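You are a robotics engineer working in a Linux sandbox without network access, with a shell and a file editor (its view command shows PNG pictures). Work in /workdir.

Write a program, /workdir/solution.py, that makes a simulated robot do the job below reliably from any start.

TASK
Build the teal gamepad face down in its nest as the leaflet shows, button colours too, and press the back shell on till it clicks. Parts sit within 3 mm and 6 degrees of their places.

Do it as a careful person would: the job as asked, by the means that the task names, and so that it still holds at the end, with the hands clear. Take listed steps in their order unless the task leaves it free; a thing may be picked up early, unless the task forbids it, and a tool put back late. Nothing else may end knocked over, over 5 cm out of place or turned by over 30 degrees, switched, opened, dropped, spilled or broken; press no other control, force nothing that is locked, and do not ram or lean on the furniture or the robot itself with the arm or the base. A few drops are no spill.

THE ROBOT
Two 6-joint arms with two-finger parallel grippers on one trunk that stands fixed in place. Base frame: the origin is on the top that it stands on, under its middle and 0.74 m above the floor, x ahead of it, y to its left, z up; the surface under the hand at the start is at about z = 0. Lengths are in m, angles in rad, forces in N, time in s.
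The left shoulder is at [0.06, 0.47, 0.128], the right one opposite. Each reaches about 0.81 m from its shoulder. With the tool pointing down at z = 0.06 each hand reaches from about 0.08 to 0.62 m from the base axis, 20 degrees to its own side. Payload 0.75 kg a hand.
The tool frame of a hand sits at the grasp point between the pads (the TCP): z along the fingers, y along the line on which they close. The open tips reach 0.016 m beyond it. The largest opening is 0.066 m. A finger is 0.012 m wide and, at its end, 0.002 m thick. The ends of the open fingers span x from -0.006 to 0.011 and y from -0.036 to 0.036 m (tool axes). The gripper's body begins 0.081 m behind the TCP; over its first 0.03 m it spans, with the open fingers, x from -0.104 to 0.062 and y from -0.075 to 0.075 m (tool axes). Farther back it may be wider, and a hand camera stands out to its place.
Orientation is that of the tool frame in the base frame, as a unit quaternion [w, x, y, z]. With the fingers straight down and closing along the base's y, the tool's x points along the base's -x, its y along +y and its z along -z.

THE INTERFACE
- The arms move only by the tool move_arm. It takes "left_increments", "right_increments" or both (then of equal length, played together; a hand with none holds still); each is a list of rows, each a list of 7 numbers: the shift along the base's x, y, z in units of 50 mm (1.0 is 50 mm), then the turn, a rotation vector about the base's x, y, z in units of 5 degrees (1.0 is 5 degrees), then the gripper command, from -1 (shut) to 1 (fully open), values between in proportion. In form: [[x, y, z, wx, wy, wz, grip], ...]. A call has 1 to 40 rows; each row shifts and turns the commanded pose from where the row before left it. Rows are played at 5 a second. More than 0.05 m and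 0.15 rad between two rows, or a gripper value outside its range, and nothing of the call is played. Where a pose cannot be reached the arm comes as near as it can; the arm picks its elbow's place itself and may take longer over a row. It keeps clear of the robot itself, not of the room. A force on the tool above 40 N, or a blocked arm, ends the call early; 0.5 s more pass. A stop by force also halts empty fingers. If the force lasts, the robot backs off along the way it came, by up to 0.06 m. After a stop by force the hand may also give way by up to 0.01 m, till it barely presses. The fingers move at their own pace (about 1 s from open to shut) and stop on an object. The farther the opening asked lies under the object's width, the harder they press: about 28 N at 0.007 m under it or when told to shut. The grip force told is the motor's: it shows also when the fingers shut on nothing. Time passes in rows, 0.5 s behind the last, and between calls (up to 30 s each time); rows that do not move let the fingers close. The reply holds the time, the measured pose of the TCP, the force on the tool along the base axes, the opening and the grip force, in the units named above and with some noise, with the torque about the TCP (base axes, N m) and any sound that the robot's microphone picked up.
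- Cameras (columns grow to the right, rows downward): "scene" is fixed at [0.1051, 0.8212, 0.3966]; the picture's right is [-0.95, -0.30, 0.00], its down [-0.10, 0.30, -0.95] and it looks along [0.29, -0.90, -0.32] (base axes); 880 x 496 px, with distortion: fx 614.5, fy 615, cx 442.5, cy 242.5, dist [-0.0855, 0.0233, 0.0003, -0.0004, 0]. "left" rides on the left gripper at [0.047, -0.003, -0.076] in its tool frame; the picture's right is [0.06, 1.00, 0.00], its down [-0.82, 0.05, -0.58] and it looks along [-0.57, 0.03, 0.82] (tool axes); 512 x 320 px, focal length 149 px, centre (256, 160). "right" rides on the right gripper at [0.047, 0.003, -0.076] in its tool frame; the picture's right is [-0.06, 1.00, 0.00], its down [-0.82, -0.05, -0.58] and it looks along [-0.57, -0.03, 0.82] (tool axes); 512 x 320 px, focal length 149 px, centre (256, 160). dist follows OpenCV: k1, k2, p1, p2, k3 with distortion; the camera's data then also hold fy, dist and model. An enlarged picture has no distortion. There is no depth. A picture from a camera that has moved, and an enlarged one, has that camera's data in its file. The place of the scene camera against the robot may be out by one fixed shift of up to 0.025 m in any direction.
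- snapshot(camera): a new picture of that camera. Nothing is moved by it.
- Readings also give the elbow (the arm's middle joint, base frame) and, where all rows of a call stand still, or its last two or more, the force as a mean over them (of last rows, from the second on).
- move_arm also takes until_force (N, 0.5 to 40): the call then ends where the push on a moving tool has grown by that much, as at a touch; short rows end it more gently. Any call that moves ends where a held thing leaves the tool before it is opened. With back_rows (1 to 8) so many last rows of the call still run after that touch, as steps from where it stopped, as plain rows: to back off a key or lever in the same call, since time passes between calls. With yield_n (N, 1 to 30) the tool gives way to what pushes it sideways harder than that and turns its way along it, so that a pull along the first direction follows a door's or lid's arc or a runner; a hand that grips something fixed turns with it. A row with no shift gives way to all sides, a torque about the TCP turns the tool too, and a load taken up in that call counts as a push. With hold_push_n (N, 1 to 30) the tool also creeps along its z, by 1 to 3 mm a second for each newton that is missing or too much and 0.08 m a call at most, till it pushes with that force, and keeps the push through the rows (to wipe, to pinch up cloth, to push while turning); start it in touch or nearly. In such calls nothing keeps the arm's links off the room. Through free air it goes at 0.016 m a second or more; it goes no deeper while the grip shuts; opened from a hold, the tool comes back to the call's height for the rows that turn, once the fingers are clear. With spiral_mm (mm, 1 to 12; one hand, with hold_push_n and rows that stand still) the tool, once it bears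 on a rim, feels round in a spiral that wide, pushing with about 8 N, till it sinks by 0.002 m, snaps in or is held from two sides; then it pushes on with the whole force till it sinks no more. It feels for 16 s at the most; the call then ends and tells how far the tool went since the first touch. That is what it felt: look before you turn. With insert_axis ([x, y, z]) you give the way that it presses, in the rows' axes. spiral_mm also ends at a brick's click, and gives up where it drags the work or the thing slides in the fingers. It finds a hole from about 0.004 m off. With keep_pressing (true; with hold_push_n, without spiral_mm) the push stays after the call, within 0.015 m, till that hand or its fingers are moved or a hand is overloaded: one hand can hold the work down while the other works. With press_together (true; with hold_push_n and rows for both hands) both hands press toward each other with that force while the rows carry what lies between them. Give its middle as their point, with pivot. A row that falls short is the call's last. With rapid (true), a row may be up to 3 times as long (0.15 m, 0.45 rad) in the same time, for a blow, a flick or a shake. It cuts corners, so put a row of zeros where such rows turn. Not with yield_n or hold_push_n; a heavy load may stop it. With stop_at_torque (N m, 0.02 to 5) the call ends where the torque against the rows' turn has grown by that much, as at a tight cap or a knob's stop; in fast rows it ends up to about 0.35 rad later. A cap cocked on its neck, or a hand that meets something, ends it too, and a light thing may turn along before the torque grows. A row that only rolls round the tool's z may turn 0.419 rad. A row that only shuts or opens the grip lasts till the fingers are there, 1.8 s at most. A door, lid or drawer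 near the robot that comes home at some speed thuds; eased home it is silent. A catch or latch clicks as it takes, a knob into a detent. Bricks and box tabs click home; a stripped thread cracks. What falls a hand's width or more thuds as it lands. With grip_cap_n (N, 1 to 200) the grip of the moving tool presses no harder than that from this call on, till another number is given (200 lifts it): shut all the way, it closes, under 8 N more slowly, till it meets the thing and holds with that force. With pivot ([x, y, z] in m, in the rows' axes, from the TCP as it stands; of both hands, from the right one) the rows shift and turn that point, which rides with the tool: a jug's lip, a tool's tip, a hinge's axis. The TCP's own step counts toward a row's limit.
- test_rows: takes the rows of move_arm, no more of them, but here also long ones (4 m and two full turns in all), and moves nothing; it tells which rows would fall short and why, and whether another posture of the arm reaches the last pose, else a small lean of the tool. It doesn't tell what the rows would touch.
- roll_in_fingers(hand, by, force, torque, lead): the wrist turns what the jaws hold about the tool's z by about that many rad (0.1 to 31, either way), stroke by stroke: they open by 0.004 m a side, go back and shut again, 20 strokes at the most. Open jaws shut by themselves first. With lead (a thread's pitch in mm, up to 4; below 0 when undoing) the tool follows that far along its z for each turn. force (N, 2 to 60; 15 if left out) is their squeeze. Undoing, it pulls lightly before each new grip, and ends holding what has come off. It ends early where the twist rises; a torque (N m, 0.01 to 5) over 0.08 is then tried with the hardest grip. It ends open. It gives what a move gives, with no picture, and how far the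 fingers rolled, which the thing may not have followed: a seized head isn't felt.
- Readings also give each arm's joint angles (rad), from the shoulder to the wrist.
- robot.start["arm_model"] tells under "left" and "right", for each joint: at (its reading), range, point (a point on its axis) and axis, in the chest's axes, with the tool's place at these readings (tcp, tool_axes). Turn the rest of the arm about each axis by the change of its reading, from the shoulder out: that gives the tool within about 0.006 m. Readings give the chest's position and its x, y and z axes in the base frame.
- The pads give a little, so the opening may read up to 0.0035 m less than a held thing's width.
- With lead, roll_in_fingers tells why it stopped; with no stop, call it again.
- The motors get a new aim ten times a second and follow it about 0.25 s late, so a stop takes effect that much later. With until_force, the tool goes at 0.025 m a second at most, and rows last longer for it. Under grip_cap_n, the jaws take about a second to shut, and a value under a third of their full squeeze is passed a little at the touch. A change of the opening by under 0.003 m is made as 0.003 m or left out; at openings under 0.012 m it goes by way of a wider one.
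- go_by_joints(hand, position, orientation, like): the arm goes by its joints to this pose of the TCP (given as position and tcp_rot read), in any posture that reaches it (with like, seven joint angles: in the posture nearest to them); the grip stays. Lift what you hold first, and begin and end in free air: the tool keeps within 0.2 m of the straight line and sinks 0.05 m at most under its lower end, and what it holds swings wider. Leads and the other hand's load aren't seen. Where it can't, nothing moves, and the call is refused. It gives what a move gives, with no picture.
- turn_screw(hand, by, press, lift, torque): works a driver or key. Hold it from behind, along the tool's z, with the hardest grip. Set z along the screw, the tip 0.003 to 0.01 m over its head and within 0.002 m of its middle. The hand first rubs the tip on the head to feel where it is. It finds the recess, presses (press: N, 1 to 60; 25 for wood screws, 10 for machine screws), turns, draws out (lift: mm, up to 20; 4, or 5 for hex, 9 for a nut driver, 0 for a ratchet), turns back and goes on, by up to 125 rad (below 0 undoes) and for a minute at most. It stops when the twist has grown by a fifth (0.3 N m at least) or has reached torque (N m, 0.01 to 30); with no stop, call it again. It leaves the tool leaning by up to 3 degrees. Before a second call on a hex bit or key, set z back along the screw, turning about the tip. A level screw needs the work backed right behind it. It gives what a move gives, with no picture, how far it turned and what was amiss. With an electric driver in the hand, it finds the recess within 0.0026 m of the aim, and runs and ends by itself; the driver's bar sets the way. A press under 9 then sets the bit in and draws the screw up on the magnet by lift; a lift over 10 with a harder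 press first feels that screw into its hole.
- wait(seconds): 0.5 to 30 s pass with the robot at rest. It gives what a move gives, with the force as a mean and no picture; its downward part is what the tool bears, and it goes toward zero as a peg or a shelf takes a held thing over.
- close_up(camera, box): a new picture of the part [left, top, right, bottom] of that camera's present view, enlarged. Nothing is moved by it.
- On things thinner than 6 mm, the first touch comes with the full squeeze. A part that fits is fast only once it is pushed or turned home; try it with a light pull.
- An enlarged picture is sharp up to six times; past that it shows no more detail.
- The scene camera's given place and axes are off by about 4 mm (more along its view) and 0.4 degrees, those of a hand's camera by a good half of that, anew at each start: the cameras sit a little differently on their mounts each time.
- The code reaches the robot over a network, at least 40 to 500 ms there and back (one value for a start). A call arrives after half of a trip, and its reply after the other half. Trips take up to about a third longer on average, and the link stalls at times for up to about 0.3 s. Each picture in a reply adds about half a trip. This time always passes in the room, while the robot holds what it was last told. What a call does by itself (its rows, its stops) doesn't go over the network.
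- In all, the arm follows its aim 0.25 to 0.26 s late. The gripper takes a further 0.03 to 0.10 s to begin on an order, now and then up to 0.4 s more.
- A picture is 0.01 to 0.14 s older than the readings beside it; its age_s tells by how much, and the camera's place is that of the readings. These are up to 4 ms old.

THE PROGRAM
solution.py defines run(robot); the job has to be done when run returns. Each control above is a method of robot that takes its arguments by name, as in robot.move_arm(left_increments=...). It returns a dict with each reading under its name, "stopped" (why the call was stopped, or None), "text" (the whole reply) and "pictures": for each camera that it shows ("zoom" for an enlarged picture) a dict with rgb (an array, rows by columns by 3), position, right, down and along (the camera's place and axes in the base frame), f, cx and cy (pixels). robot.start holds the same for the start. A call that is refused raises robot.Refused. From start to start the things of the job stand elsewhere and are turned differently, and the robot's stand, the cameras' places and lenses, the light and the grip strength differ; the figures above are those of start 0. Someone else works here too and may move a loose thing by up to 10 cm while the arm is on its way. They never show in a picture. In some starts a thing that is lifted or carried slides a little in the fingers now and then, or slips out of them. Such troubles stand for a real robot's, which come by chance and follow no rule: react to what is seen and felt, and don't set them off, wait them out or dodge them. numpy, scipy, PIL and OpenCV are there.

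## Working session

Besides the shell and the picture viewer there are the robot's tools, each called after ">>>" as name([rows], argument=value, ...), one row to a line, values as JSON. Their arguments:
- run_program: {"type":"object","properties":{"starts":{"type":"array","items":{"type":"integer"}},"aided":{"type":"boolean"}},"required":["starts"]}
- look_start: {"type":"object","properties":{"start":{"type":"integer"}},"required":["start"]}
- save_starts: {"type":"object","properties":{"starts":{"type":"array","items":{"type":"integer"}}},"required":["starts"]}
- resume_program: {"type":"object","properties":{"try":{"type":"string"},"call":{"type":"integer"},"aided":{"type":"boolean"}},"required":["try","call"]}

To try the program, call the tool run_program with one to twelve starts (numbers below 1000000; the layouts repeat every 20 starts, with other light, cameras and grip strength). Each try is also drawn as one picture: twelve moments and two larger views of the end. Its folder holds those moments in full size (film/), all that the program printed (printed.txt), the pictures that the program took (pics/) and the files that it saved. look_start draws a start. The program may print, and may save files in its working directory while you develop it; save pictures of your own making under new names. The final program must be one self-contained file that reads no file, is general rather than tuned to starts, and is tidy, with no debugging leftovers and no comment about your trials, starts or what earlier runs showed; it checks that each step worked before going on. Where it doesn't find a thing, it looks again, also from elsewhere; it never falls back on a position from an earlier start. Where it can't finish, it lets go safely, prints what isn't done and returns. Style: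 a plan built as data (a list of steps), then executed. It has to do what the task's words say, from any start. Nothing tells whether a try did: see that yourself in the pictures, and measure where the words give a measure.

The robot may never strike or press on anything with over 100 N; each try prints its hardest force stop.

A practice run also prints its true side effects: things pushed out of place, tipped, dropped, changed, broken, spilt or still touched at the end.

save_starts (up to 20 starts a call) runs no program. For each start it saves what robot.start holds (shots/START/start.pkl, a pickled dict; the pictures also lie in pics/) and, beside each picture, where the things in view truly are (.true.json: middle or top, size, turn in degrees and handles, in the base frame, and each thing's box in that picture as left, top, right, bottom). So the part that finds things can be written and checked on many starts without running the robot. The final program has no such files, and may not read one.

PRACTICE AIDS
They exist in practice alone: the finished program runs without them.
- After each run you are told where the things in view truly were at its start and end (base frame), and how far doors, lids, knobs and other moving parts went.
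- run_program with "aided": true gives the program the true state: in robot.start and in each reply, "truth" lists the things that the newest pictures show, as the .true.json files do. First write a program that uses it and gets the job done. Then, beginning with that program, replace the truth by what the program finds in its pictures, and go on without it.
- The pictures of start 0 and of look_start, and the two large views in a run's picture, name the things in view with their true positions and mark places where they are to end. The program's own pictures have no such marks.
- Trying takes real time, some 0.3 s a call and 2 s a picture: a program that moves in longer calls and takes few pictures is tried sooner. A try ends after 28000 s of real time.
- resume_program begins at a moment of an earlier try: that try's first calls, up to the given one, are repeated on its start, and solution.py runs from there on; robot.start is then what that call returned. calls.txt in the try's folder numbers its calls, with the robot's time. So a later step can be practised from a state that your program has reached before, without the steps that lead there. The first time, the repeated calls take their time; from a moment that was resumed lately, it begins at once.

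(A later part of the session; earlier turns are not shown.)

```bash
cd /workdir; cat src/p1_geometry.py src/p2_models.py
```

```text
"""Build the teal gamepad in its nest, as its leaflet shows.

Lengths are in mm. A pose is a 4x4 matrix in the base frame. Every part has a small
model (convex pieces and edges) that is fitted to enlarged hand camera pictures. The
arms are calibrated on the front shell, grasps are planned against a height map of the
bench, and each part is measured in the fingers before it is set in and checked after.
"""
from copy import copy
from dataclasses import dataclass, replace
from functools import lru_cache
from itertools import chain, permutations, product, takewhile

import cv2
import numpy as np
from scipy.interpolate import CubicSpline
from scipy.optimize import least_squares
from scipy.spatial import ConvexHull
from scipy.spatial.transform import Rotation

X, Y, Z = np.eye(3)


class Trouble(Exception):
    """A step did not work out; the message says how."""


# ----------------------------------------------------------------------------- geometry

def pose_of(shift=(0, 0, 0), turn=(0, 0, 0)):
    """The pose with this shift and rotation vector (rad); both may be stacks."""
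    shift, turn = np.broadcast_arrays(np.asarray(shift, float), np.asarray(turn, float))
    pose = np.zeros(shift.shape[:-1] + (4, 4))
    turns = Rotation.from_rotvec(turn.reshape(-1, 3).copy()).as_matrix()
    pose[..., :3, :3] = turns.reshape(shift.shape[:-1] + (3, 3))
    pose[..., :3, 3] = shift
    pose[..., 3, 3] = 1
    return pose


def turned(axis, degrees):
    return pose_of(turn=np.radians(np.asarray(degrees, float))[..., None] * axis)


def pose_from_axes(axes, place):
    """The pose whose x, y and z axes are the given (rounded) rows."""
    u, _, v = np.linalg.svd(np.array(axes, float).T)
    pose = pose_of(place)
    pose[:3, :3] = u @ v
    return pose


inv = np.linalg.inv


def apply(pose, points):
    return np.asarray(points, float) @ pose[:3, :3].T + pose[:3, 3]


def unit(v):
    return v / np.maximum(np.linalg.norm(v, axis=-1, keepdims=True), 1e-9)


def norm(v):
    return float(np.linalg.norm(v))


def moved(pose, step):
    """The pose shifted by step[:3] and turned about its own origin by step[3:], in base axes."""
    new = pose_of(pose[:3, 3] + step[:3], step[3:])
    new[:3, :3] = new[:3, :3] @ pose[:3, :3]
    return new


def raised(pose, height, up=Z):
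    return pose_of(height * up) @ pose


def gap(pose, start):
    """The step that moves start to pose."""
    turn = Rotation.from_matrix(pose[:3, :3] @ start[:3, :3].T).as_rotvec()
    return np.r_[pose[:3, 3] - start[:3, 3], turn]


def spun_like(pose, other):
    """The pose, turned about its own z so that its x points as the other's does."""
    return pose @ turned(Z, heading_of(other[:3, 0] @ pose[:3, :3]))


def tilt_of(pose):
    return np.degrees(np.arccos(np.clip(pose[..., 2, 2], -1, 1)))


def heading_of(direction):
    return np.degrees(np.arctan2(direction[1], direction[0]))


def angle_about(axis, a, b):
    """The signed angle from a to b, seen along the axis."""
    along = (a @ axis) * (b @ axis)
    return np.arctan2(np.cross(a, b) @ axis, (a * b).sum(-1) - along)


def grid(xs, ys, z=0.0):
    return np.array([(x, y, z) for x in xs for y in ys], float)


def circle(radius, centre=(0, 0), corners=40):
    angle = np.arange(corners) * 2 * np.pi / corners
    return np.c_[np.cos(angle), np.sin(angle)] * radius + centre


def rectangle(half_x, half_y, centre=(0, 0)):
    return np.array([(1, 1), (-1, 1), (-1, -1), (1, -1)]) * [half_x, half_y] + np.array(centre, float)


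def plus_sign(reach, half, centre=(0, 0)):
    arm = np.array([(reach, -half), (reach, half), (half, half)], float)
    quarter = np.array([(0, 1), (-1, 0)])
    return np.vstack([arm @ np.linalg.matrix_power(quarter, k) for k in range(4)]) + centre


def rings_of(outline, levels):
    """Copies of a counter-clockwise outline, one for each (inset, height)."""
    along = unit(np.roll(outline, -1, 0) - outline)
    out = np.c_[along[:, 1], -along[:, 0]]
    before = np.roll(out, 1, 0)
    mitre = (out + before) / (1 + (out * before).sum(1, keepdims=True))
    return np.array([np.c_[outline - inset * mitre, np.full(len(outline), z)] for inset, z in levels])


class Solid:
    """A convex piece; `coloured` tells whether it shows its part's colour."""

    def __init__(self, points, coloured=True):
        points = np.reshape(points, (-1, 3)).astype(float)
        hull = ConvexHull(points)
        self.points = points[hull.vertices]
        self.planes = np.unique(hull.equations.round(4), axis=0)
        self.coloured = coloured

    def span(self, origin, rays):
        """Where origin + t * ray enters and leaves the piece; it enters later if it misses."""
        slope = rays @ self.planes[:, :3].T
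        slope = np.where(abs(slope) < 1e-9, 1e-9, slope)
        t = -(origin @ self.planes[:, :3].T + self.planes[:, 3]) / slope
        return np.where(slope < 0, t, -np.inf).max(-1), np.where(slope > 0, t, np.inf).min(-1)


def prism(outline, low, high, coloured=True):
    return Solid(rings_of(outline, [(0, low), (0, high)]), coloured)


def colour_key(rgb):
    """Weights of red, green and blue that answer to this colour and not to grey."""
    chroma = np.array(rgb, float) - np.mean(rgb)
    return unit(chroma)


LIGHT = np.ones(3) / 3
EDGE = np.dtype([("at", float, 3), ("along", float, 3), ("upper", float, 3), ("lower", float, 3),
                 ("key", float, 3), ("signed", bool), ("ridge", bool)])


def edges_of(outline, levels, key, ridges=(), signed=True, outlines=True, spacing=1.2):
    """Sample points on the edges of a body lofted through the levels.

    An edge counts where it is part of the body's outline, and the rings named in `ridges`
    also wherever the face above them shows. Across a signed edge the key falls outward.
    """
    rings = rings_of(outline, levels)
    forward = np.roll(rings, -1, 1) - rings
    upward = rings[1:] - rings[:-1]
    sides = unit(np.cross(forward[:-1], upward))
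    faces = np.concatenate([[-Z + 0 * rings[0]], sides, [Z + 0 * rings[0]]])
    lines = [(rings[k], forward[k], faces[k + 1], faces[k], k in ridges)
             for k in range(len(rings)) if outlines or k in ridges]
    if outlines:
        lines += [(rings[k], upward[k], np.roll(sides[k], 1, 0), sides[k], False) for k in range(len(sides))]
    samples = []
    for starts, runs, uppers, lowers, ridge in lines:
        for start, run, upper, lower in zip(starts, runs, uppers, lowers):
            count = max(1, round(norm(run) / spacing))
            samples += [(start + run * (k + 0.5) / count, unit(run), upper, lower, key, signed, ridge)
                        for k in range(count)]
    return np.array(samples, EDGE)


def marking(outline, height, key, spacing=1.2):
    """The border of a flat patch that faces up."""
    return edges_of(outline, [(0, height)], key, ridges=[0], outlines=False, spacing=spacing)


def turned_over(edges):
    """The edges after half a turn about x."""
    edges = edges.copy()
    for field in ("at", "along", "upper", "lower"):
        edges[field] *= (1, -1, -1)
    return edges


# ------------------------------------------------------------------------------- models

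@dataclass(eq=False)
class Model:
    """The shape and looks of a thing, with its origin in the middle of its underside."""
    solids: list
    edges: np.ndarray
    colour: object = None       # (hue, hue tolerance, least saturation), "dark" or "light"
    print_lines: object = None  # lines of points across the print that tells a symmetric thing's sides apart
    least_ink: float = 0.0      # a face with less is blank

    def __post_init__(self):
        self.points = np.vstack([solid.points for solid in self.solids])
        self.middle = (self.points.min(0) + self.points.max(0)) / 2
        self.radius = np.linalg.norm(self.points - self.middle, axis=1).max()
        self.surface = np.vstack([self.points, self.edges["at"][::4]])
        self.footing = np.vstack([self.middle + (self.points[::len(self.points) // 40 + 1] - self.middle) * k for k in (0.3, 0.65, 1)])
        tinted = np.vstack([solid.points for solid in self.solids if solid.coloured])
        self.spot = (tinted.min(0) + tinted.max(0)) / 2     # the middle of the coloured pieces
        self.area = ConvexHull(tinted[:, :2]).volume

    def corners(self, pose, spare):
        """Points around the thing, for framing a picture."""
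        low, high = self.points.min(0) - spare * (X + Y), self.points.max(0) + spare * (X + Y)
        return apply(pose, np.vstack([grid((low[0], high[0]), (low[1], high[1]), z) for z in (low[2], high[2])]))


BOARD_HALF = np.array([130.0, 310.0])
BOARD_TOP, PEDESTAL_TOP, STAND_TOP = 6.0, 14.0, 32.0
FLOOR, RIM, PCB_SEAT, TAB_TOP = 27.0, 35.0, 36.0, 44.0
LID_SEAT = 36.5                             # where the back shell rests until it is pressed home
PCB_THICK, FRAME_TOP, STICK_LENGTH, STEM_LENGTH = 1.6, 5.55, 25.0, 9.0
LABEL = np.array([-7.0, 0.0, 17.55])        # the middle of the label on the back shell
CLUSTER, CROSS_HOLE = np.array([0.0, 48.0]), np.array([0.0, -48.0])
BUTTON_HOLES = {"far": (13, 48), "left": (0, 61), "near": (-13, 48), "right": (0, 35)}
CUPS = [(-51, 65), (-51, -65)]
HALF_OUTLINE = np.array([
    (24.11, 0), (24.16, 11.57), (24.65, 24.49), (26.72, 34.36), (28.64, 45.34), (26.87, 56.14),
    (22.04, 64.51), (13.03, 71.19), (-0.87, 76.2), (-14.76, 78.94), (-32.63, 81.66), (-50.55, 82.71),
    (-61.41, 81.74), (-68.88, 78.06), (-74.04, 68.67), (-70.37, 59.32), (-62.05, 52.3), (-51.92, 46.98),
    (-42.18, 41.08), (-35.6, 33.44), (-34.3, 22.49), (-33.99, 10.58), (-34.17, 0)])
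BUTTON_COLOURS = {"red": ((200, 25, 25), (0, 14, 0.55)), "yellow": ((230, 180, 10), (47, 12, 0.6)),
                  "blue": ((20, 80, 200), (219, 16, 0.55)), "green": ((25, 160, 65), (138, 20, 0.5))}
TEAL = (177, 14, 0.45)


def gamepad_outline(corners):
    loop = np.vstack([HALF_OUTLINE, HALF_OUTLINE[-2:0:-1] * [1, -1], HALF_OUTLINE[:1]])
    length = np.r_[0, np.cumsum(np.linalg.norm(np.diff(loop, axis=0), axis=1))]
    return CubicSpline(length, loop, bc_type="periodic")(np.arange(corners) * length[-1] / corners)


def gamepad_pieces(levels):
    """A body with the gamepad's outline, as a waist and two handles of three pieces each."""
    outline = gamepad_outline(160)
    rings = rings_of(outline, [(inset + 0.4, z) for inset, z in levels])
    x, y = outline.T
    regions = [abs(y) < 25]
    for out in (y, -y):
        regions += [(out > 21) & (out < 38), (out > 34) & (x > -43), (out > 34) & (x < -38)]
    return [Solid(rings[:, region]) for region in regions]


def front_shell_model():
    """The front shell; its frame is also the work board's, with z = 0 on the bench."""
    holes = [circle(5.6, centre, 24) for centre in BUTTON_HOLES.values()]
    holes += [circle(10.2, (-17, y), 32) for y in (20, -20)] + [plus_sign(13.27, 4.77, CROSS_HOLE)]
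    edges = [marking(hole[::-1], FLOOR, LIGHT, 2) for hole in holes]
    edges.append(marking(gamepad_outline(220), RIM, LIGHT, 3))
    return Model(gamepad_pieces([(0, FLOOR - 3), (0, FLOOR)]), np.concatenate(edges), "light")


def shell_fittings():
    """What stands on the front shell's floor, and the nest around it."""
    def wall(outline, thickness, top):
        rings = rings_of(outline, [(0, FLOOR), (thickness, FLOOR), (0, top), (thickness, top)])
        return [Solid(rings[:, [k - 1, k]]) for k in range(len(outline))]

    solids = wall(gamepad_outline(56), 2.2, RIM) + [prism(circle(2, CLUSTER, 8), FLOOR, 35.5),
                                                   prism(circle(3, (-25.5, 0), 8), FLOOR, PCB_SEAT)]
    for side in (1, -1):
        solids += wall(circle(13.5, (-51, 65 * side), 12), 1.8, 33)
        solids += [prism(circle(3.5, (13, 24 * side), 8), FLOOR, PCB_SEAT),
                   prism(circle(2, (13, 24 * side), 8), PCB_SEAT, 43)]
        for half, (x, y), low, high in [((1, 4), (25, 43), FLOOR, TAB_TOP), ((4, 1.5), (-21, 76), FLOOR, TAB_TOP),
                                        ((3.5, 2.5), (-44.5, 46), FLOOR, TAB_TOP), ((3, 6), (32, 45), 0, 33),
                                        ((8, 3.5), (-24, 84), 0, 33), ((3, 5.5), (-78, 68), 0, 33)]:
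            solids.append(prism(rectangle(*half, (x, y * side)), low, high))
    return solids


def board_fittings():
    """The work board with its handles, the pads' pedestals and the main board's stands."""
    solids = [prism(rectangle(*BOARD_HALF), 0, BOARD_TOP)]
    solids += [prism(rectangle(54, 5, (0, y)), BOARD_TOP, 44) for y in (300, -300)]
    solids += [prism(circle(12, (-45, y), 12), BOARD_TOP, PEDESTAL_TOP) for y in (190, 250)]
    solids += [prism(rectangle(23, 4, (80, y)), BOARD_TOP, STAND_TOP) for y in (-140, -230)]
    return solids


def button_model(name):
    rgb, colour = BUTTON_COLOURS[name]
    levels = [(2.6, 0), (1.52, 1.2), (1.52, 9), (0.06, 9), (0.06, 13)]
    solids = [Solid(rings_of(circle(7, corners=24), part)) for part in (levels[:3], levels[3:])]
    return Model(solids, edges_of(circle(7), levels, colour_key(rgb), ridges=[4], spacing=0.8), colour)


def cross_model(lifted):
    """A disc on four arms; the arms stand out from their shadow only once it is lifted."""
    solids = [prism(circle(15, corners=24), 9, 13), prism(rectangle(12.75, 4.25), 0, 9),
              prism(rectangle(4.25, 12.75), 0, 9), prism(circle(2, corners=12), 13, 17)]
    nub = edges_of(circle(2, corners=20), [(0, 13), (0, 16)], LIGHT, signed=False, spacing=0.6)
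    edges = [edges_of(circle(15, corners=72), [(0, 9), (0, 13)], LIGHT, ridges=[1], signed=False), nub[nub["at"][:, 2] < 16]]
    if lifted:
        edges.append(edges_of(plus_sign(12.73, 4.23), [(0, 0.3), (0, 9)], -LIGHT, spacing=0.5))
    return Model(solids, np.concatenate(edges), "dark")


def pad_model():
    """Its top is known by the dark line inside the rim."""
    key = colour_key((140, 190, 215)) + LIGHT / 2
    hole = circle(2.5, corners=20)[::-1]
    edges = [edges_of(circle(17.5, corners=72), [(0, 0), (0, 3)], key, ridges=[0, 1]),
             marking(hole, 3.1, key), turned_over(marking(hole, 0, key))]
    rim = rings_of(circle(16.4, corners=120), [(inset, 3) for inset in np.linspace(0, 2.4, 13)]).swapaxes(0, 1)
    return Model([prism(circle(17.5, corners=24), 0, 3)], np.concatenate(edges), (196, 12, 0.17), rim, 0.004)


def motor_model():
    """A steel can under a brass weight that lies toward x."""
    key = colour_key((190, 140, 30))
    angle = np.radians(np.linspace(-103.5, 103.5, 21))
    weight = 8.8 * np.c_[np.cos(angle), np.sin(angle)]
    can = [(1, 0), (0, 1), (0, 15), (1, 16)]
    edges = [edges_of(circle(11, corners=48), can, LIGHT, ridges=[0, 2, 3], signed=False),
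             edges_of(weight, [(0, 16.6), (0, 20.8)], key, ridges=[1], spacing=0.9),
             marking(circle(1.1, corners=10)[::-1], 21.1, key)]
    solids = [Solid(rings_of(circle(11, corners=24), can), False), prism(weight, 16.6, 20.8)]
    return Model(solids, np.concatenate(edges), (41, 14, 0.5))


def main_board_model():
    """The main board, with z = 0 on its underside; the thumbsticks hang below."""
    key = colour_key((105, 30, 135))
    plate, frame = rectangle(24, 60), rectangle(17.4, 27.4, (-4.5, 0))
    edges = [edges_of(plate, [(0, 0), (0, PCB_THICK)], key, spacing=2.5),
             edges_of(frame, [(0, PCB_THICK), (0, FRAME_TOP)], -key, spacing=2.5)]
    solids = [prism(plate, 0, PCB_THICK)]
    walls = rings_of(frame, [(0, PCB_THICK), (2, PCB_THICK), (0, FRAME_TOP), (0.7, FRAME_TOP)])
    solids += [Solid(walls[:, [k - 1, k]], False) for k in range(4)]
    for side in (1, -1):
        edges += [marking(circle(2.2, (19, 24 * side), 10)[::-1], PCB_THICK, key),
                  marking(rectangle(5, 5, (-4, 41 * side))[::-1], PCB_THICK + 0.5, key, 2.5),
                  turned_over(marking(circle(2.2, (19, 24 * side), 10)[::-1], 0, key)),
                  turned_over(marking(circle(8.5, (-11, 20 * side), 24)[::-1], STICK_LENGTH - 1, key, 2.5))]
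        solids += [prism(rectangle(2.5, 3.5, (-19.5, 54 * side)), PCB_THICK, 5, False),
                   prism(rectangle(5, 5, (-4, 41 * side)), PCB_THICK, PCB_THICK + 0.5, False),
                   prism(rectangle(8, 8, (-11, 20 * side)), -7, 0, False),
                   prism(circle(8.5, (-11, 20 * side), 12), -STICK_LENGTH, -21, False),
                   prism(circle(4, (-11, 20 * side), 8), -21, -7, False)]
    solids.append(prism(rectangle(3.5, 5, (21, 0)), PCB_THICK, 4.8, False))
    return Model(solids, np.concatenate(edges), (282, 24, 0.2))


def battery_model():
    """Only its broad faces look light; the sides mirror the bench. The maker's name lies on top, toward x."""
    outline = rectangle(14.8, 24.75)
    edges = edges_of(outline, [(0, 0.8), (0, 8.5)], LIGHT, ridges=[0, 1], signed=False)
    solids = [prism(rectangle(15, 25), 0.8, 8.2, False), prism(outline, 8.2, 9), prism(outline, 0, 0.8)]
    name = grid(np.linspace(3, 11, 17), np.linspace(-16, 16, 120), 9).reshape(17, 120, 3).swapaxes(0, 1)
    return Model(solids, edges, "light", name, 0.02)


def back_shell_model():
    key = colour_key((10, 150, 145))
    profile = [(0.4, 0), (0.4, 7), (1.5, 11.4), (3.4, 14.5), (6.6, 17.1), (10.5, 18)]
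    edges = [edges_of(gamepad_outline(160), profile, key, spacing=4),
             marking(rectangle(9.47, 20.57, LABEL[:2])[::-1], LABEL[2], key, 2)]
    return Model(gamepad_pieces(profile), np.concatenate(edges), TEAL)


LEAFLET_LEAN = turned(Y, -62)
DIAMOND = np.array([230.0, 51.0, 0.0])      # the middle of the four buttons in the second panel
DIAMOND_SPOTS = {"far": (8, -2), "left": (1.1, 9.9), "near": (-7.5, 1.5), "right": (-1.5, -9.5)}


def leaflet_model():
    """The sheet, with x up along it from the middle of its foot, known by its view from above."""
    drawing = pose_of((64, -101, 0)) @ np.diag([0.667, 0.667, 1, 1])
    edges = [marking(0.667 * gamepad_outline(120) + drawing[:2, 3], 0, -LIGHT, 3),
             marking(rectangle(150, 210, (150, 0)), 0, LIGHT, 12)]
    return Model([Solid(apply(drawing, solid.points)) for solid in gamepad_pieces([(0, -1), (0, 0)])],
                 np.concatenate(edges), (172, 16, 0.45))


def leaflet_stand():
    return [Solid(np.vstack([grid((0, 300), (-210, 210), -0.5), grid((91,), (-210, 210), -170)]))]


def finger_points(opening, side, backs):
    """Corners of one finger at these distances from its tip, in the hand's frame.

    That frame has the tool's axes, and its origin midway between the very tips.
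    """
    return np.array([[(x, side * (opening / 2 + y), -back) for x, y in
                      [(4.6 + 0.215 * back, 0.085 * back), (4.6 + 0.215 * back, 1.8 + 0.41 * back),
                       (-4.6 - 0.335 * back, 1.8 + 0.5 * back), (-4.6 - 0.335 * back, 0.085 * back)]]
                     for back in backs])


@lru_cache(None)
def fingers_model(opening):
    """Both fingers, with the edges near their tips that stand out against the bench."""
    samples, solids = [], []
    for side in (1, -1):
        tip, low, high, root = finger_points(opening, side, (0, 22, 35, 88))
        solids += [Solid([tip, root]), prism(rectangle(22, 24, (-7, side * (opening / 2 + 38))), -80, -46)]
        for start, end in [(tip[3], tip[0]), (tip[1], low[1]), (high[3], tip[3])]:
            samples += [(start + (end - start) * k, -side * unit(end - start), X - Z, -X + Z, -LIGHT, True, False)
                        for k in np.linspace(0.12, 0.88, 16)]
    return Model(solids, np.array(samples, EDGE))
```

```bash
cd /workdir; cat src/p3_vision.py
```

```text
# ------------------------------------------------------------------------------- vision

def widened(mask, pixels):
    return cv2.dilate(mask.astype(np.uint8), np.ones((2 * int(pixels) + 1,) * 2, np.uint8)) > 0


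class View:
    """A picture with its camera's pose, and the things that may hide others in it."""

    def __init__(self, picture, camera, balance, fingers):
        self.rgb = picture["rgb"].astype(np.float32) * balance.astype(np.float32)
        self.f, self.centre = picture["f"], np.array([picture["cx"], picture["cy"]])
        self.size = np.array(self.rgb.shape[1::-1])
        self.camera = camera
        self.fingers = self.covers = fingers        # lists of (solids, pose)
        self.ignored = np.zeros(self.rgb.shape[:2], bool)
        self.blurs = {}

    def among(self, things):
        """The same view, knowing of these things as well."""
        def shows(points):
            pixels = self.project(points)
            return (pixels.max(0) > 0).all() and (pixels.min(0) < self.size).all()

        view = copy(self)
        view.covers = self.fingers + [([s for s in solids if shows(apply(pose, s.points))], pose) for solids, pose in things]
        return view

    def project(self, points):
        local = apply(inv(self.camera), points)
        return local[..., :2] / np.maximum(local[..., 2:], 1.0) * self.f + self.centre

    def scale_at(self, point):
        """Pixels per mm."""
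        return self.f / max((point - self.camera[:3, 3]) @ self.camera[:3, 2], 1.0)

    def point_at(self, pixel, height):
        """Where the line of sight through a pixel meets a level plane."""
        ray = self.camera[:3, :3] @ np.r_[(np.asarray(pixel) - self.centre) / self.f, 1]
        return self.camera[:3, 3] + ray * (height - self.camera[2, 3]) / min(ray[2], -1e-3)

    def inside(self, pixels, margin=2):
        return ((pixels > margin) & (pixels < self.size - margin)).all(-1)

    def sample(self, pixels, blur=0, image=None):
        if image is None:
            if blur not in self.blurs:
                self.blurs[blur] = cv2.GaussianBlur(self.rgb, (0, 0), blur) if blur else self.rgb
            image = self.blurs[blur]
        at = (pixels - 0.5).astype(np.float32)
        return cv2.remap(image, at[..., 0], at[..., 1], cv2.INTER_LINEAR, borderMode=cv2.BORDER_REPLICATE)

    def blocked(self, points, things, near=0.0, far=1.0):
        """Which lines of sight meet one of the things between these fractions of the way."""
        hit = np.zeros(len(points), bool)
        for solids, pose in things:
            eye = apply(inv(pose), self.camera[:3, 3])
            rays = apply(inv(pose), points) - eye
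            for solid in solids:
                enter, leave = solid.span(eye, rays)
                hit |= (enter < leave) & (enter < far) & (leave > near)
        return hit

    def silhouette(self, solids, pose, shrink=1.0, corner=(0, 0), shape=None, whole=False):
        """A picture that is 1 where the coloured pieces (or all of them) show."""
        image = np.zeros(shape or self.rgb.shape[:2], np.uint8)
        points = [apply(pose, solid.points) for solid in solids]
        eye = self.camera[:3, 3]
        order = sorted(range(len(solids)), key=lambda k: -norm(points[k].mean(0) - eye))
        for k in order:
            pixels = np.clip(self.project(points[k]) / shrink - corner - 0.5, -4000, 4000)
            hull = cv2.convexHull(np.round(pixels * 8).astype(np.int32))
            cv2.fillConvexPoly(image, hull, int(whole or solids[k].coloured), shift=3)
        return image

    def covered(self):
        mask = np.zeros(self.rgb.shape[:2], np.uint8)
        for solids, pose in self.fingers:
            mask |= self.silhouette(solids, pose, whole=True)
        return widened(mask, 1) | self.ignored

    def share(self, model, pose):
        """How much of a thing is in the picture and not hidden by others."""
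        points = apply(pose, model.surface)
        return (self.inside(self.project(points)) & ~self.blocked(points, self.covers, far=0.99)).mean()

    def ink(self, lines):
        """How deep the dark marks are that these lines of points cross."""
        patch = cv2.blur(self.sample(self.project(lines)).mean(2) + 1, (1, 5))
        brim = np.minimum(np.maximum.accumulate(patch, 1), np.maximum.accumulate(patch[:, ::-1], 1)[:, ::-1])
        return np.mean(np.percentile((1 - patch / brim).mean(1), (40, 55, 70)))

    def right_way_round(self, model, pose, may_be_flipped):
        """The pose of a symmetric thing, turned so that its print lies where it shows, or else on its far face."""
        def ink(candidate):
            return self.ink(apply(candidate, model.print_lines))

        if model.print_lines is None:
            return pose
        flip = pose_of(model.middle) @ turned(X, 180) @ pose_of(-model.middle)
        facing = pose if apply(inv(pose), self.camera[:3, 3])[2] > 0 else pose @ flip
        facing = max(facing @ turned(Z, [0, 180]), key=ink)
        return facing @ flip if may_be_flipped and ink(facing) < model.least_ink else facing

    def grain(self, blur):
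        """For each pixel, the doubled direction of the edge there as a vector of length 0 to 1."""
        image = 16 * np.sqrt(cv2.GaussianBlur(self.rgb, (0, 0), blur))
        dx, dy = (cv2.Sobel(image, -1, *order, scale=blur / 8) for order in ((1, 0), (0, 1)))
        xx, yy, xy = ((a * b).sum(2) for a, b in ((dx, dx), (dy, dy), (dx, dy)))
        return np.dstack([xx - yy, 2 * xy]) * (~self.covered() / (xx + yy + 20))[..., None]

    def likeness(self, model):
        """From -1 to 1 for each pixel: how much it looks like the model's colour."""
        rgb = cv2.GaussianBlur(self.rgb, (0, 0), 0.8)
        hue, saturation, value = cv2.split(cv2.cvtColor(rgb, cv2.COLOR_RGB2HSV))
        free = ~self.covered()
        if model.colour in ("dark", "light"):
            window = 5 * model.radius * self.scale_at(self.point_at(self.size / 2, 0))
            shrink = min(1, 21 / window)
            plain = np.where(free & (saturation < 0.3), value, np.median(value[free])).clip(0, 255).astype(np.uint8)
            ground = cv2.medianBlur(cv2.resize(plain, None, fx=shrink, fy=shrink, interpolation=cv2.INTER_AREA), 21)
            ratio = np.log((value + 5) / (cv2.resize(ground, tuple(self.size)) + 5.0))
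            score = (-ratio - 0.25) / 0.2 if model.colour == "dark" else (ratio - 0.12) / 0.1
            score = np.minimum(score, (0.2 * value + 12 - saturation * value) / 5)
        else:
            middle, tolerance, least = model.colour
            least = max(least, min(np.percentile(saturation[free], 25), 0.2) + 0.09)    # the bench has a tint of its own
            score = np.minimum((tolerance - abs((hue - middle + 180) % 360 - 180)) / 4, (saturation - least) / 0.06)
            score = np.minimum(score, (saturation * value - 10) / 4)
        return np.where(free, np.clip(score, -1, 1), 0).astype(np.float32)


def visible_edges(model, pose, view):
    """The model's edge samples that the view shows, and for each a direction across it.

    A crease, with both its faces in view, shows by its shading alone; next to the outline it is left out.
    """
    edges = model.edges.copy()
    sight = apply(inv(pose), view.camera[:3, 3]) - edges["at"]
    facing = np.array([(edges[face] * unit(sight)).sum(1) for face in ("upper", "lower")])
    (upper, lower), crease = facing > 0, edges["ridge"] & (facing > 0.12).all(0)
    edges["key"][crease], edges["signed"][crease] = LIGHT, False
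    keep = crease | (upper != lower) & (upper | ((edges["upper"] * edges["lower"]).sum(1) > -0.99))
    edges, upper, sight = edges[keep], upper[keep], sight[keep]
    across = np.cross(edges["along"], np.where(upper[:, None], edges["upper"], -edges["lower"]))
    aside = unit(np.cross(edges["along"], sight))
    aside *= np.sign((aside * across).sum(1, keepdims=True))
    beside = apply(pose, edges["at"] + 0.3 * aside + 0.8 * unit(sight))
    keep = view.inside(view.project(beside), 3)
    keep &= ~view.blocked(beside, [(model.solids, pose)] + view.covers)
    keep &= ~view.blocked(apply(pose, edges["at"] - 0.5 * aside + 1.5 * unit(sight)), view.covers)
    if model.colour == "dark":
        behind = view.blocked(apply(pose, edges["at"] + aside), [(model.solids, pose)] + view.fingers, far=9)
        keep &= ~(behind & edges["signed"])
    return edges[keep], aside[keep]


def match_edges(edges, aside, pose, view, reach):
    """For each edge sample: its normal in the picture, the edge found along it, and its strength."""
    pixels = view.project(apply(pose, edges["at"]))
    along = unit(view.project(apply(pose, edges["at"] + 0.1 * edges["along"])) - pixels)
    normal = np.c_[-along[:, 1], along[:, 0]]
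    normal *= np.sign(((view.project(apply(pose, edges["at"] + 0.1 * aside)) - pixels) * normal).sum(1))[:, None]
    pace = max(0.5, reach / 10)
    offsets = np.arange(-np.ceil(reach / pace) - 3, np.ceil(reach / pace) + 4) * pace
    line = pixels[:, None] + normal[:, None] * offsets[:, None]
    profile = sum(view.sample(line + k * pace * along[:, None], int(pace)) for k in (-3, 0, 3)) / 3
    brightness = np.clip(profile.mean((1, 2)) / 90, 0.45, 1)
    profile = (profile * edges["key"][:, None]).sum(2) / brightness[:, None]
    fall = profile[:, :-4] - profile[:, 4:]
    fall = np.where(edges["signed"][:, None], fall, abs(fall))
    offsets = offsets[2:-2]
    peak = (fall[:, 1:-1] >= fall[:, :-2]) & (fall[:, 1:-1] > fall[:, 2:])
    merit = peak * np.sqrt(np.maximum(fall[:, 1:-1], 0)) * np.exp(-0.5 * (offsets[1:-1] / reach) ** 2)
    best, rows = merit.argmax(1) + 1, np.arange(len(edges))
    before, top, after = (fall[rows, best + k] for k in (-1, 0, 1))
    offset = offsets[best] + pace * 0.5 * (before - after) / np.minimum(before - 2 * top + after, -1e-6)
    strength = np.clip((top - 3) / 9, 0, 1) * (merit.max(1) > 0)
    return normal, pixels + normal * np.clip(offset, -2 * reach, 2 * reach)[:, None], strength


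FINE = (2.5, 1.5, 1, 0.6, 0.5)      # reaches of a fit that starts close
INDEPENDENT = 15                    # neighbouring edge samples err alike, so all together count as this many


@dataclass
class Fit:
    pose: np.ndarray
    quality: float = 0.0    # the share of the edges in view that were found where the model has them
    count: int = 0          # edge samples in view
    score: float = 0.0      # the quality, together with how well the colour fits

    @property
    def found(self):
        return self.quality * self.count


def belief(pose, shift, turn, axes=np.eye(3)):
    """A prior on a pose: spreads in mm and degrees, along and about the given axes (columns)."""
    weights = np.zeros((6, 6))
    weights[:3, :3] = axes.T / np.broadcast_to(shift, 3)[:, None]
    weights[3:, 3:] = axes.T / np.radians(np.broadcast_to(turn, 3))[:, None]
    return pose, weights.T @ weights


def refine(model, pose, view, reaches, prior):
    """Fit the model's edges to a view, looking as far (mm) as each reach says in turn."""
    expected, firmness = prior
    for reach in reaches:
        edges, aside = visible_edges(model, pose, view)
        if len(edges) < 8:
            return Fit(pose)
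        scale = view.scale_at(apply(pose, model.middle))
        span = max(2.0, reach * scale)
        normal, target, strength = match_edges(edges, aside, pose, view, span)
        spread = max(0.5, span / 5)
        for _ in range(5):
            points = apply(pose, edges["at"])
            miss = ((target - view.project(points)) * normal).sum(1)
            local = apply(inv(view.camera), points)
            slope = np.c_[normal, -(normal * local[:, :2]).sum(1) / local[:, 2]] * view.f / local[:, 2:]
            slope = slope @ view.camera[:3, :3].T
            slope = np.c_[slope, np.cross(points - pose[:3, 3], slope)]
            weight = strength / (1 + (miss / spread) ** 2) / spread ** 2 * min(1, INDEPENDENT / len(edges))
            pull = slope.T @ (weight * miss) - firmness @ gap(pose, expected)
            pose = moved(pose, np.linalg.solve(firmness + slope.T @ (slope * weight[:, None]), pull))
    found = np.minimum(1, 2 * strength) * (abs(miss) < max(0.8, 0.2 * scale))
    return Fit(pose, found.mean(), len(edges))


def overlap(model, pose, view, likeness, area):
    """How well the model accounts for a patch of its colour with this area, from 0 to 1."""
    shape = view.silhouette(model.solids, pose) > 0
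    around = widened(shape, max(3, 4 * view.scale_at(apply(pose, model.middle)))) & ~shape
    inside, outside = ((region & (likeness > 0)).sum() / max(1, (region & (likeness != 0)).sum()) for region in (shape, around))
    return inside * (1 - outside) * min(1, 3 * shape.sum() / area)


def slide(model, poses, view, likeness, reach):
    """Slide each pose on its level, by up to `reach`, onto matching pixels; the best come first."""
    middle = np.mean([apply(pose, model.middle) for pose in poses], axis=0)
    scale = view.scale_at(middle)
    shrink = max(1.0, model.radius * scale / 32)
    small = cv2.resize(likeness, None, fx=1 / shrink, fy=1 / shrink, interpolation=cv2.INTER_AREA)
    play = int(reach * scale / shrink) + 1
    half = int(1.6 * model.radius * scale / shrink) + 2
    results = []
    for pose in poses:
        centre = apply(pose, model.middle)
        pixel = view.project(centre)
        corner = np.round(pixel / shrink) - half
        shape = view.silhouette(model.solids, pose, shrink, corner, (2 * half, 2 * half)).astype(np.float32)
        window = cv2.warpAffine(small, np.c_[np.eye(2), play - corner], (2 * (half + play),) * 2,
                                flags=cv2.INTER_NEAREST, borderValue=-0.3)
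        _, score, _, best = cv2.minMaxLoc(cv2.matchTemplate(window, shape, cv2.TM_CCORR))
        shift = view.point_at(pixel + (np.array(best) - play) * shrink, centre[2]) - centre
        results.append((score, pose_of(shift) @ pose))
    return [pose for _, pose in sorted(results, key=lambda result: -result[0])]


def snap(model, poses, view, grain, reach):
    """Slide each pose on its level, by up to `reach`, onto edges that run like its own; the best come first."""
    results = []
    for pose in poses:
        edges, _ = visible_edges(model, pose, view)
        edges = edges[::len(edges) // 100 + 1]
        shifts = grid(*[np.linspace(-reach, reach, 2 * int(min(14, reach / 0.6)) + 1)] * 2)
        at = apply(pose, edges["at"])
        x, y = unit(view.project(apply(pose, edges["at"] + 0.1 * edges["along"])) - view.project(at)).T
        if len(edges) >= 8:
            scores = (view.sample(view.project(at + shifts[:, None]), image=grain) * np.c_[y * y - x * x, -2 * x * y]).sum(2)
            results.append((scores.mean(1).max(), pose_of(shifts[scores.mean(1).argmax()]) @ pose))
    return [pose for _, pose in sorted(results, key=lambda result: -result[0])]


def track(model, view, prior, reach, poses=None):
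    """The best fit of a thing that should be within `reach` of the prior's pose, or of one of the poses."""
    expected, firmness = prior
    grain = view.grain(max(1.0, 0.3 * view.scale_at(apply(expected, model.middle))))
    starts = [(expected, FINE[3:]), (expected, FINE[1:])]
    starts += [(pose, FINE[1:]) for pose in snap(model, [expected] if poses is None else poses, view, grain, reach)[:3]]

    def merit(fit):
        step = gap(fit.pose, expected)
        return fit.quality - 0.03 * np.sqrt(step @ firmness @ step)

    return max((refine(model, pose, view, reaches, prior) for pose, reaches in starts), key=merit)


def settled(model, fit, view):
    """The fit with the thing standing level, unless the view shows that it leans."""
    axis, spot = fit.pose[:3, 2], pose_of(model.spot)
    upright = moved(fit.pose @ spot, np.r_[0, 0, 0, np.cross(axis, Z * np.sign(axis[2]))]) @ inv(spot)
    steady = refine(model, upright, view, FINE[1:], belief(upright, 3, (0.3, 0.3, 8)))
    return replace(fit, pose=steady.pose) if abs(axis[2]) > 0.92 and steady.found > 0.88 * fit.found else fit


def blobs(likeness):
    """The middles (pixels) and areas of the patches that match."""
    _, _, stats, middles = cv2.connectedComponentsWithStats((likeness > 0).astype(np.uint8))
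    return [(middle + 0.5, area) for middle, area in zip(middles[1:], stats[1:, cv2.CC_STAT_AREA]) if area >= 12]


def leaning(model, pose, degrees):
    """The pose tipped about the middle of the model's colour, in eight directions."""
    spot = pose_of(model.spot)
    return [moved(pose @ spot, np.r_[0, 0, 0, turn, 0]) @ inv(spot) for turn in circle(np.radians(degrees), corners=8)]


def detect(model, view, guesses_at, shift, turn, lean=0, landings_at=None):
    """Fits of the model to the patches of its colour in a view, the best first.

    `guesses_at` gives, for a pixel, groups of poses in which the thing might lie there. Where none
    fits well, it may stand on an edge and `lean` by about so many degrees, or lie as `landings_at` gives.
    """
    scale = view.scale_at(view.point_at(view.size / 2, 0))
    closing = cv2.getStructuringElement(cv2.MORPH_ELLIPSE, (int(0.07 * model.radius * scale) * 2 + 1,) * 2)
    likeness = cv2.morphologyEx(view.likeness(model), cv2.MORPH_CLOSE, closing)
    grain = view.grain(max(1.0, 0.35 * scale))
    by_colour = 0.15 if model.colour == "dark" else 0.5      # shadows and gloss blur the shape of a dark thing
    coarse = [reach for reach in (6, 4, *FINE) if reach < model.radius / 4]

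    def judged(pose, reaches, handicap, area):
        fit = refine(model, pose, view, reaches, belief(pose, shift, turn))
        strayed = max(0, abs(gap(fit.pose, pose)[2]) / shift[2] - 1.5)
        fit.score = (1 - by_colour) * fit.quality + by_colour * overlap(model, fit.pose, view, likeness, area)
        fit.score -= handicap + 0.05 * strayed
        fit.score *= min(1, view.share(model, fit.pose) + 0.05 + model.radius / 200)
        return fit

    fits = []
    for pixel, area in blobs(likeness):
        size = area / view.scale_at(view.point_at(pixel, 15)) ** 2 / model.area
        if not 0.05 < size < 4:
            continue
        tried = []
        for handicap, poses in guesses_at(pixel):
            for group in halves(slide(model, poses, view, likeness, 0.6 * model.radius)):
                for reach in (0.25, 0.1):
                    group = slide(model, group[:max(3, len(group) // 2)], view, likeness, reach * model.radius)
                tried.append(judged(group[0], coarse, handicap, area))
                for pose in snap(model, group[:3], view, grain, min(9, 0.6 * model.radius))[:1]:
                    tried.append(judged(pose, FINE if model.radius > 40 else FINE[2:], handicap, area))
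        if landings_at and tried and size > 0.15:
            landings = slide(model, landings_at(pixel), view, likeness, 0.3 * model.radius)
            tried += [judged(pose, coarse, 0.05, area) for pose in landings[:10 + len(landings) // 60]]
        best = best_of(tried)
        if lean and best.score > 0.45 and best.quality < 0.8:
            best = best_of([best] + [judged(pose, coarse[-4:], 0.05, area) for pose in leaning(model, best.pose, lean)])
        fits.append(best)
    return sorted((fit for fit in fits if fit.count), key=lambda fit: -fit.score)


def best_of(fits):
    return max(fits, key=lambda fit: fit.score, default=Fit(np.eye(4)))


def halves(poses):
    """The poses that head as the first one does, and those that head the other way."""
    groups = [[pose for pose in poses if (pose[:3, 0] @ poses[0][:3, 0] > 0) == alike] for alike in (True, False)]
    return [group for group in groups if group]
```

```bash
cd /workdir; cat src/p4_arms.py
```

```text
# --------------------------------------------------------------------------------- arms

JOINTS = [0, 1, 3, 4, 5, 6]         # the arm's six among the seven that are read
TIP = pose_of((4, 0, 15))           # the hand's frame in the tool's
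DOWN = turned(Y, 180)
WIDEST = 66.0
LEAST_ELBOW = 0.52                  # rad; a straighter arm is hard to steer
MOST_WAIST = 1.29                   # rad; farther round, the arm would meet the robot's body
MOST_OUTBOARD = 45.0                # mm by which the elbow may stand out beside its shoulder, where a wall may be
FRICTION = np.array([2.4, 19, 6.5, 1.5, 3, 1.5]) / 1000     # rad by which a moving joint trails its aim
DROOP = np.array([0, 20, 8, 0, -2, 0]) / 1000               # rad by which a joint left to itself sags
SAG = 10.0                          # mm by which the hand may pass under its path in a quick move
TOUCH, FIRM_TOUCH, HARDEST_PRESS = 7.5, 10.5, 33.0          # N, as read


def hand_pose(place, azimuth, lean):
    """Fingers down, turned about the vertical and leaning about their closing line (degrees)."""
    return pose_of(place) @ turned(Z, azimuth) @ DOWN @ turned(Y, lean)


class Chain:
    """Kinematics of a six-joint arm whose last three axes meet; takes stacks as well."""

    def __init__(self, model, chest):
        self.at, self.limits = (np.array(model[key])[JOINTS] for key in ("at", "range"))
        self.points = np.array(model["point"])[JOINTS] * 1000 + chest
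        self.axes = unit(np.array(model["axis"])[JOINTS])
        self.rest = pose_from_axes(model["tool_axes"], np.array(model["tcp"]) * 1000 + chest) @ TIP
        self.shoulder = self.points[1]

    def turn(self, joint, by):
        return pose_of(turn=np.asarray(by)[..., None] * self.axes[joint])[..., :3, :3]

    def forward(self, angles):
        pose = self.rest
        for k in reversed(range(6)):
            spin = pose_of(self.points[k], (angles[..., k] - self.at[k])[..., None] * self.axes[k])
            pose = spin @ pose_of(-self.points[k]) @ pose
        return pose

    def inverse(self, pose):
        """Joint angles with the elbow up; a pose out of reach gets a straight elbow."""
        axes, motion = self.axes, pose @ inv(self.rest)
        elbow, wrist = self.points[[2, 4]]
        upper, fore = elbow - self.shoulder, wrist - elbow
        target = motion[..., :3, :3] @ wrist + motion[..., :3, 3] - self.shoulder

        def hinge(joint, first, second, cosine):
            now = angle_about(axes[joint], first, second)
            return np.sign(now) * np.arccos(np.clip(cosine, -1, 1)) - now

        waist = angle_about(axes[0], upper + fore, target)
        cosine = ((target ** 2).sum(-1) - upper @ upper - fore @ fore) / (2 * norm(upper) * norm(fore))
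        bend = hinge(2, upper, fore, cosine)
        in_plane = (self.turn(0, -waist) @ target[..., None])[..., 0]
        lift = angle_about(axes[1], upper + self.turn(2, bend) @ fore, in_plane)
        rest = self.turn(2, -bend) @ self.turn(1, -lift) @ self.turn(0, -waist) @ motion[..., :3, :3]
        pitch = hinge(4, axes[3], axes[5], rest @ axes[5] @ axes[3])
        roll = angle_about(axes[3], self.turn(4, pitch) @ axes[5], rest @ axes[5])
        spin = angle_about(axes[5], axes[4], self.turn(4, -pitch) @ self.turn(3, -roll) @ rest @ axes[4])
        angles = np.stack([waist, lift, bend, roll, pitch, spin], -1) + self.at
        return (angles + np.pi) % (2 * np.pi) - np.pi

    def outboard(self, angles):
        """How far the elbow stands out beside the shoulder."""
        upper = self.turn(1, angles[..., 1] - self.at[1]) @ (self.points[2] - self.shoulder)
        return (self.turn(0, angles[..., 0] - self.at[0])[..., 1, :] * upper).sum(-1) * np.sign(self.shoulder[1])

    def allows(self, angles):
        inside = ((angles > self.limits[:, 0] + 0.1) & (angles < self.limits[:, 1] - 0.1)).all(-1)
        inside &= (angles[..., 0] < MOST_WAIST) & (angles[..., 2] > LEAST_ELBOW) & (angles[..., 4] > 0.35)
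        return inside & (self.outboard(angles) < MOST_OUTBOARD)


def camera_pose(picture):
    return pose_from_axes([picture[key] for key in ("right", "down", "along")], np.array(picture["position"]) * 1000)


class Arm:
    """One arm with its gripper and camera. Poses are true poses of the hand's frame."""

    def __init__(self, robot, side):
        self.robot, self.side = robot, side
        start = robot.start
        self.chain = Chain(start["arm_model"][side], np.array(start["chest position"]) * 1000)
        self.sign = np.sign(self.chain.shoulder[1])
        self.offsets = np.zeros(6)                  # true joint angles less the read ones
        self.way = np.zeros(6)                      # the sense in which each joint moved last
        self.grip = WIDEST
        self.load = None                            # the transfer that is under way
        self.clicked = False                        # whether a click has been heard
        self.read(start)
        self.aim = self.angles - DROOP
        self.picture = start["pictures"][side]
        self.told_mounts = [inv(self.chain.forward(self.angles)) @ camera_pose(self.picture)]
        self.mount = self.told_mounts[0]
        self.balance = np.ones(3)

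    def read(self, reply):
        self.reply = reply
        tool = self.chain.forward(np.array(reply[f"{self.side}_joint angles"])[JOINTS]) @ inv(TIP)
        tool[:3, 3] = np.array(reply[f"{self.side}_position"]) * 1000
        self.angles = self.solve(tool @ TIP)
        self.opening = reply[f"{self.side}_gripper_width"] * 1000
        self.push = reply[f"{self.side}_wrist_force"][2]
        self.clicked |= any(sound in str(reply.get("heard")) for sound in ("snap", "click"))

    def solve(self, poses):
        """Joint angles for the poses, with the rounding in the arm's model taken out."""
        first = self.chain.inverse(poses)
        return 2 * first - self.chain.inverse(self.chain.forward(first))

    @property
    def pose(self):
        return self.chain.forward(self.angles + self.offsets)

    def reaches(self, poses):
        return self.chain.allows(self.chain.inverse(poses) - self.offsets)

    def within_reach(self, poses):
        """The poses, each shifted as far as the elbow and the waist need."""
        poses = np.array(poses)
        for _ in range(60):
            angles = self.chain.inverse(poses) - self.offsets
            far, behind = angles[..., 2:3] < LEAST_ELBOW - 0.04, angles[..., :1] > MOST_WAIST + 0.02
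            cramped = self.chain.outboard(angles)[..., None] > MOST_OUTBOARD + 5
            if not (far | behind | cramped).any():
                break
            inward = unit((self.chain.shoulder - poses[..., :3, 3]) * (X + Y))
            poses[..., :3, 3] += 3 * (far * inward + (behind | cramped) * X)
        return poses

    def play(self, aims, rests=1):
        """Send the motors' aims through these joint angles, and stay at the last for some rows."""
        tools = self.chain.forward(np.array([self.aim, *aims])) @ inv(TIP)
        grip = float(np.clip(2 * self.grip / WIDEST - 1, -1, 1))
        rows = []
        for before, after in zip(tools, tools[1:]):
            step = gap(after, before)
            count = int(max(norm(step[:3]) / 48, norm(step[3:]) / 0.145)) + 1
            rows += [(np.r_[step[:3] / 50, np.degrees(step[3:]) / 5] / count).tolist() + [grip]] * count
        rows += [[0.0] * 6 + [grip]] * rests
        for first in range(0, len(rows), 40):
            self.read(self.robot.move_arm(**{f"{self.side}_increments": rows[first:first + 40]}))
            if self.reply["stopped"]:
                self.aim, self.way = self.angles - DROOP, np.zeros(6)
                raise Trouble(f"the {self.side} arm was {self.reply['stopped'].split(';')[0]}")
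        self.aim = aims[-1] if len(aims) else self.aim

    def follow(self, path):
        """Move through the poses, leading each joint by its friction."""
        aims, aim, last = [], self.aim, self.angles
        for angles in self.solve(np.array(path)) - self.offsets:
            step = np.where(abs(angles - last) > 0.0004, angles - last, 0)
            way = np.where(step != 0, np.sign(step), self.way)
            slack = FRICTION * (way - self.way)
            if not aims and abs(slack).max() > 0.015:
                aims += [aim + slack / 2, aim + slack]
            aim, last, self.way = aim + step + slack, last + step, way
            aims.append(aim)
        self.play(aims)

    def line(self, start, goal, pace):
        """Poses on a straight way, about `pace` apart; the wrist turns within its limits."""
        ends = self.chain.inverse(np.array([start, goal]))
        turn = max(abs(ends[1] - ends[0])[3:].max(), norm(gap(goal, start)[3:]))
        count = int(max(norm(goal[:3, 3] - start[:3, 3]), 280 * turn) / pace) + 1
        share = np.linspace(0, 1, count + 1)[1:, None]
        poses = self.chain.forward(ends[0] + share * (ends[1] - ends[0]))
        poses[:, :3, 3] = start[:3, 3] + share * (goal[:3, 3] - start[:3, 3])
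        return self.within_reach(poses)

    def slide_to(self, goal, pace=8):
        self.follow(self.line(self.pose, goal, pace))

    def upward(self, hand):
        """The way up: straight with a load, else along the faces of the fingers, which then brush nothing."""
        return Z if self.load else unit(Z - hand[:3, 1] * hand[2, 1])

    def descend(self, goal, entry=0.0):
        """Sink onto a pose, or until something bears the hand; gives the height that is left.

        Down to `entry` above the pose the steps get ever shorter, and each makes up for the last
        one's error; below, the hand goes straight down and lets itself be guided. The joints keep
        their sense of motion throughout, so their friction does little harm.
        """
        lead, lag, level, up = self.aim - self.angles, 0, entry + 1.5 * (entry > 0), self.upward(goal)
        height = gap(self.pose, goal)[:3] @ up
        for _ in range(30):
            error = gap(self.pose, raised(goal, height, up))
            aside = max(norm(error[:3]), np.degrees(norm(error[3:])) / 2)
            if height < 0.7 or lag > (4 if self.push > TOUCH else 14) or self.push > FIRM_TOUCH:
                break
            free = height - level
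            if free > 0.7:
                wanted = level + (0 if free < 2.6 else min(free - 1.5, (0.75 if aside > 2.5 else 0.45) * free))
                self.slide_to(raised(moved(goal, 0.35 * error * (aside < 1)), wanted, up), 5)
            elif aside > 0.9 and height > entry and self.push < TOUCH:
                wanted = height - 0.8
                self.slide_to(raised(goal, wanted, up), 5)
            else:
                wanted = height - np.clip(height + 0.3, 1.5, 3)
                self.slide_to(raised(self.pose, wanted - height, up), 5)
            before, height = height, gap(self.pose, goal)[:3] @ up
            if before - height > 0.5 * (before - wanted) and self.push < TOUCH:
                lead, lag = self.aim - self.angles, 0
            else:
                lag += height - wanted
        if lag > 2 or self.push > TOUCH:
            self.play([self.angles + lead])
        return height

    def press(self):
        """From a touch, press straight down ever harder until it clicks, and ease off again."""
        start, lead = self.pose, self.aim - self.angles
        for _ in range(25):
            home = self.clicked
            if self.push > HARDEST_PRESS or gap(start, self.pose)[2] > 10:
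                break
            self.slide_to(raised(self.pose, -4 if self.push < 25 else -2.5), 5)
            if home:
                break
        self.play(np.linspace(self.aim, self.angles + lead, 7)[1:])

    def rise(self, height):
        top, up = self.pose[2, 3] + height, self.upward(self.pose)
        for _ in range(4):
            self.slide_to(raised(self.pose, top - self.pose[2, 3], up / up[2]), 6)
            if top - self.pose[2, 3] < 0.35 * height:
                break

        """Open or shut the fingers and wait until they stand still."""
        self.grip = opening
        for _ in range(4):
            before = self.opening
            self.play([], rests=2)
            if abs(self.opening - before) < 0.5 or abs(self.opening - opening) < 0.7:
                break

    def holds(self, width):
        return -4.5 < self.opening - width < 2.5

    def preview(self, hand, picture=None):
        """The view from a pose of the hand; without a picture it tells only what would show where."""
        fingers = [(fingers_model(round(self.opening)).solids, hand)]
        return View(picture or self.picture, hand @ self.mount, self.balance, fingers)

    def look(self, points):
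        """A new view, enlarged around the points."""
        whole = self.preview(self.pose)
        pixels = np.clip(whole.project(points), 0, whole.size)
        low, high = pixels.min(0), pixels.max(0)
        half = np.clip(((high - low) / whole.size).max(), 1 / 6, 1) * whole.size / 2
        middle = np.clip((low + high) / 2, half, whole.size - half)
        box = np.r_[middle - half, middle + half].tolist()
        picture = self.robot.close_up(camera=self.side, box=box)["pictures"]["zoom"]
        self.told_mounts.append(inv(self.chain.forward(self.angles)) @ camera_pose(picture))
        told = np.median(self.told_mounts, 0)
        self.angles = self.solve(camera_pose(picture) @ inv(pose_from_axes(told[:3, :3].T, told[:3, 3])))
        return self.preview(self.pose, picture)
```

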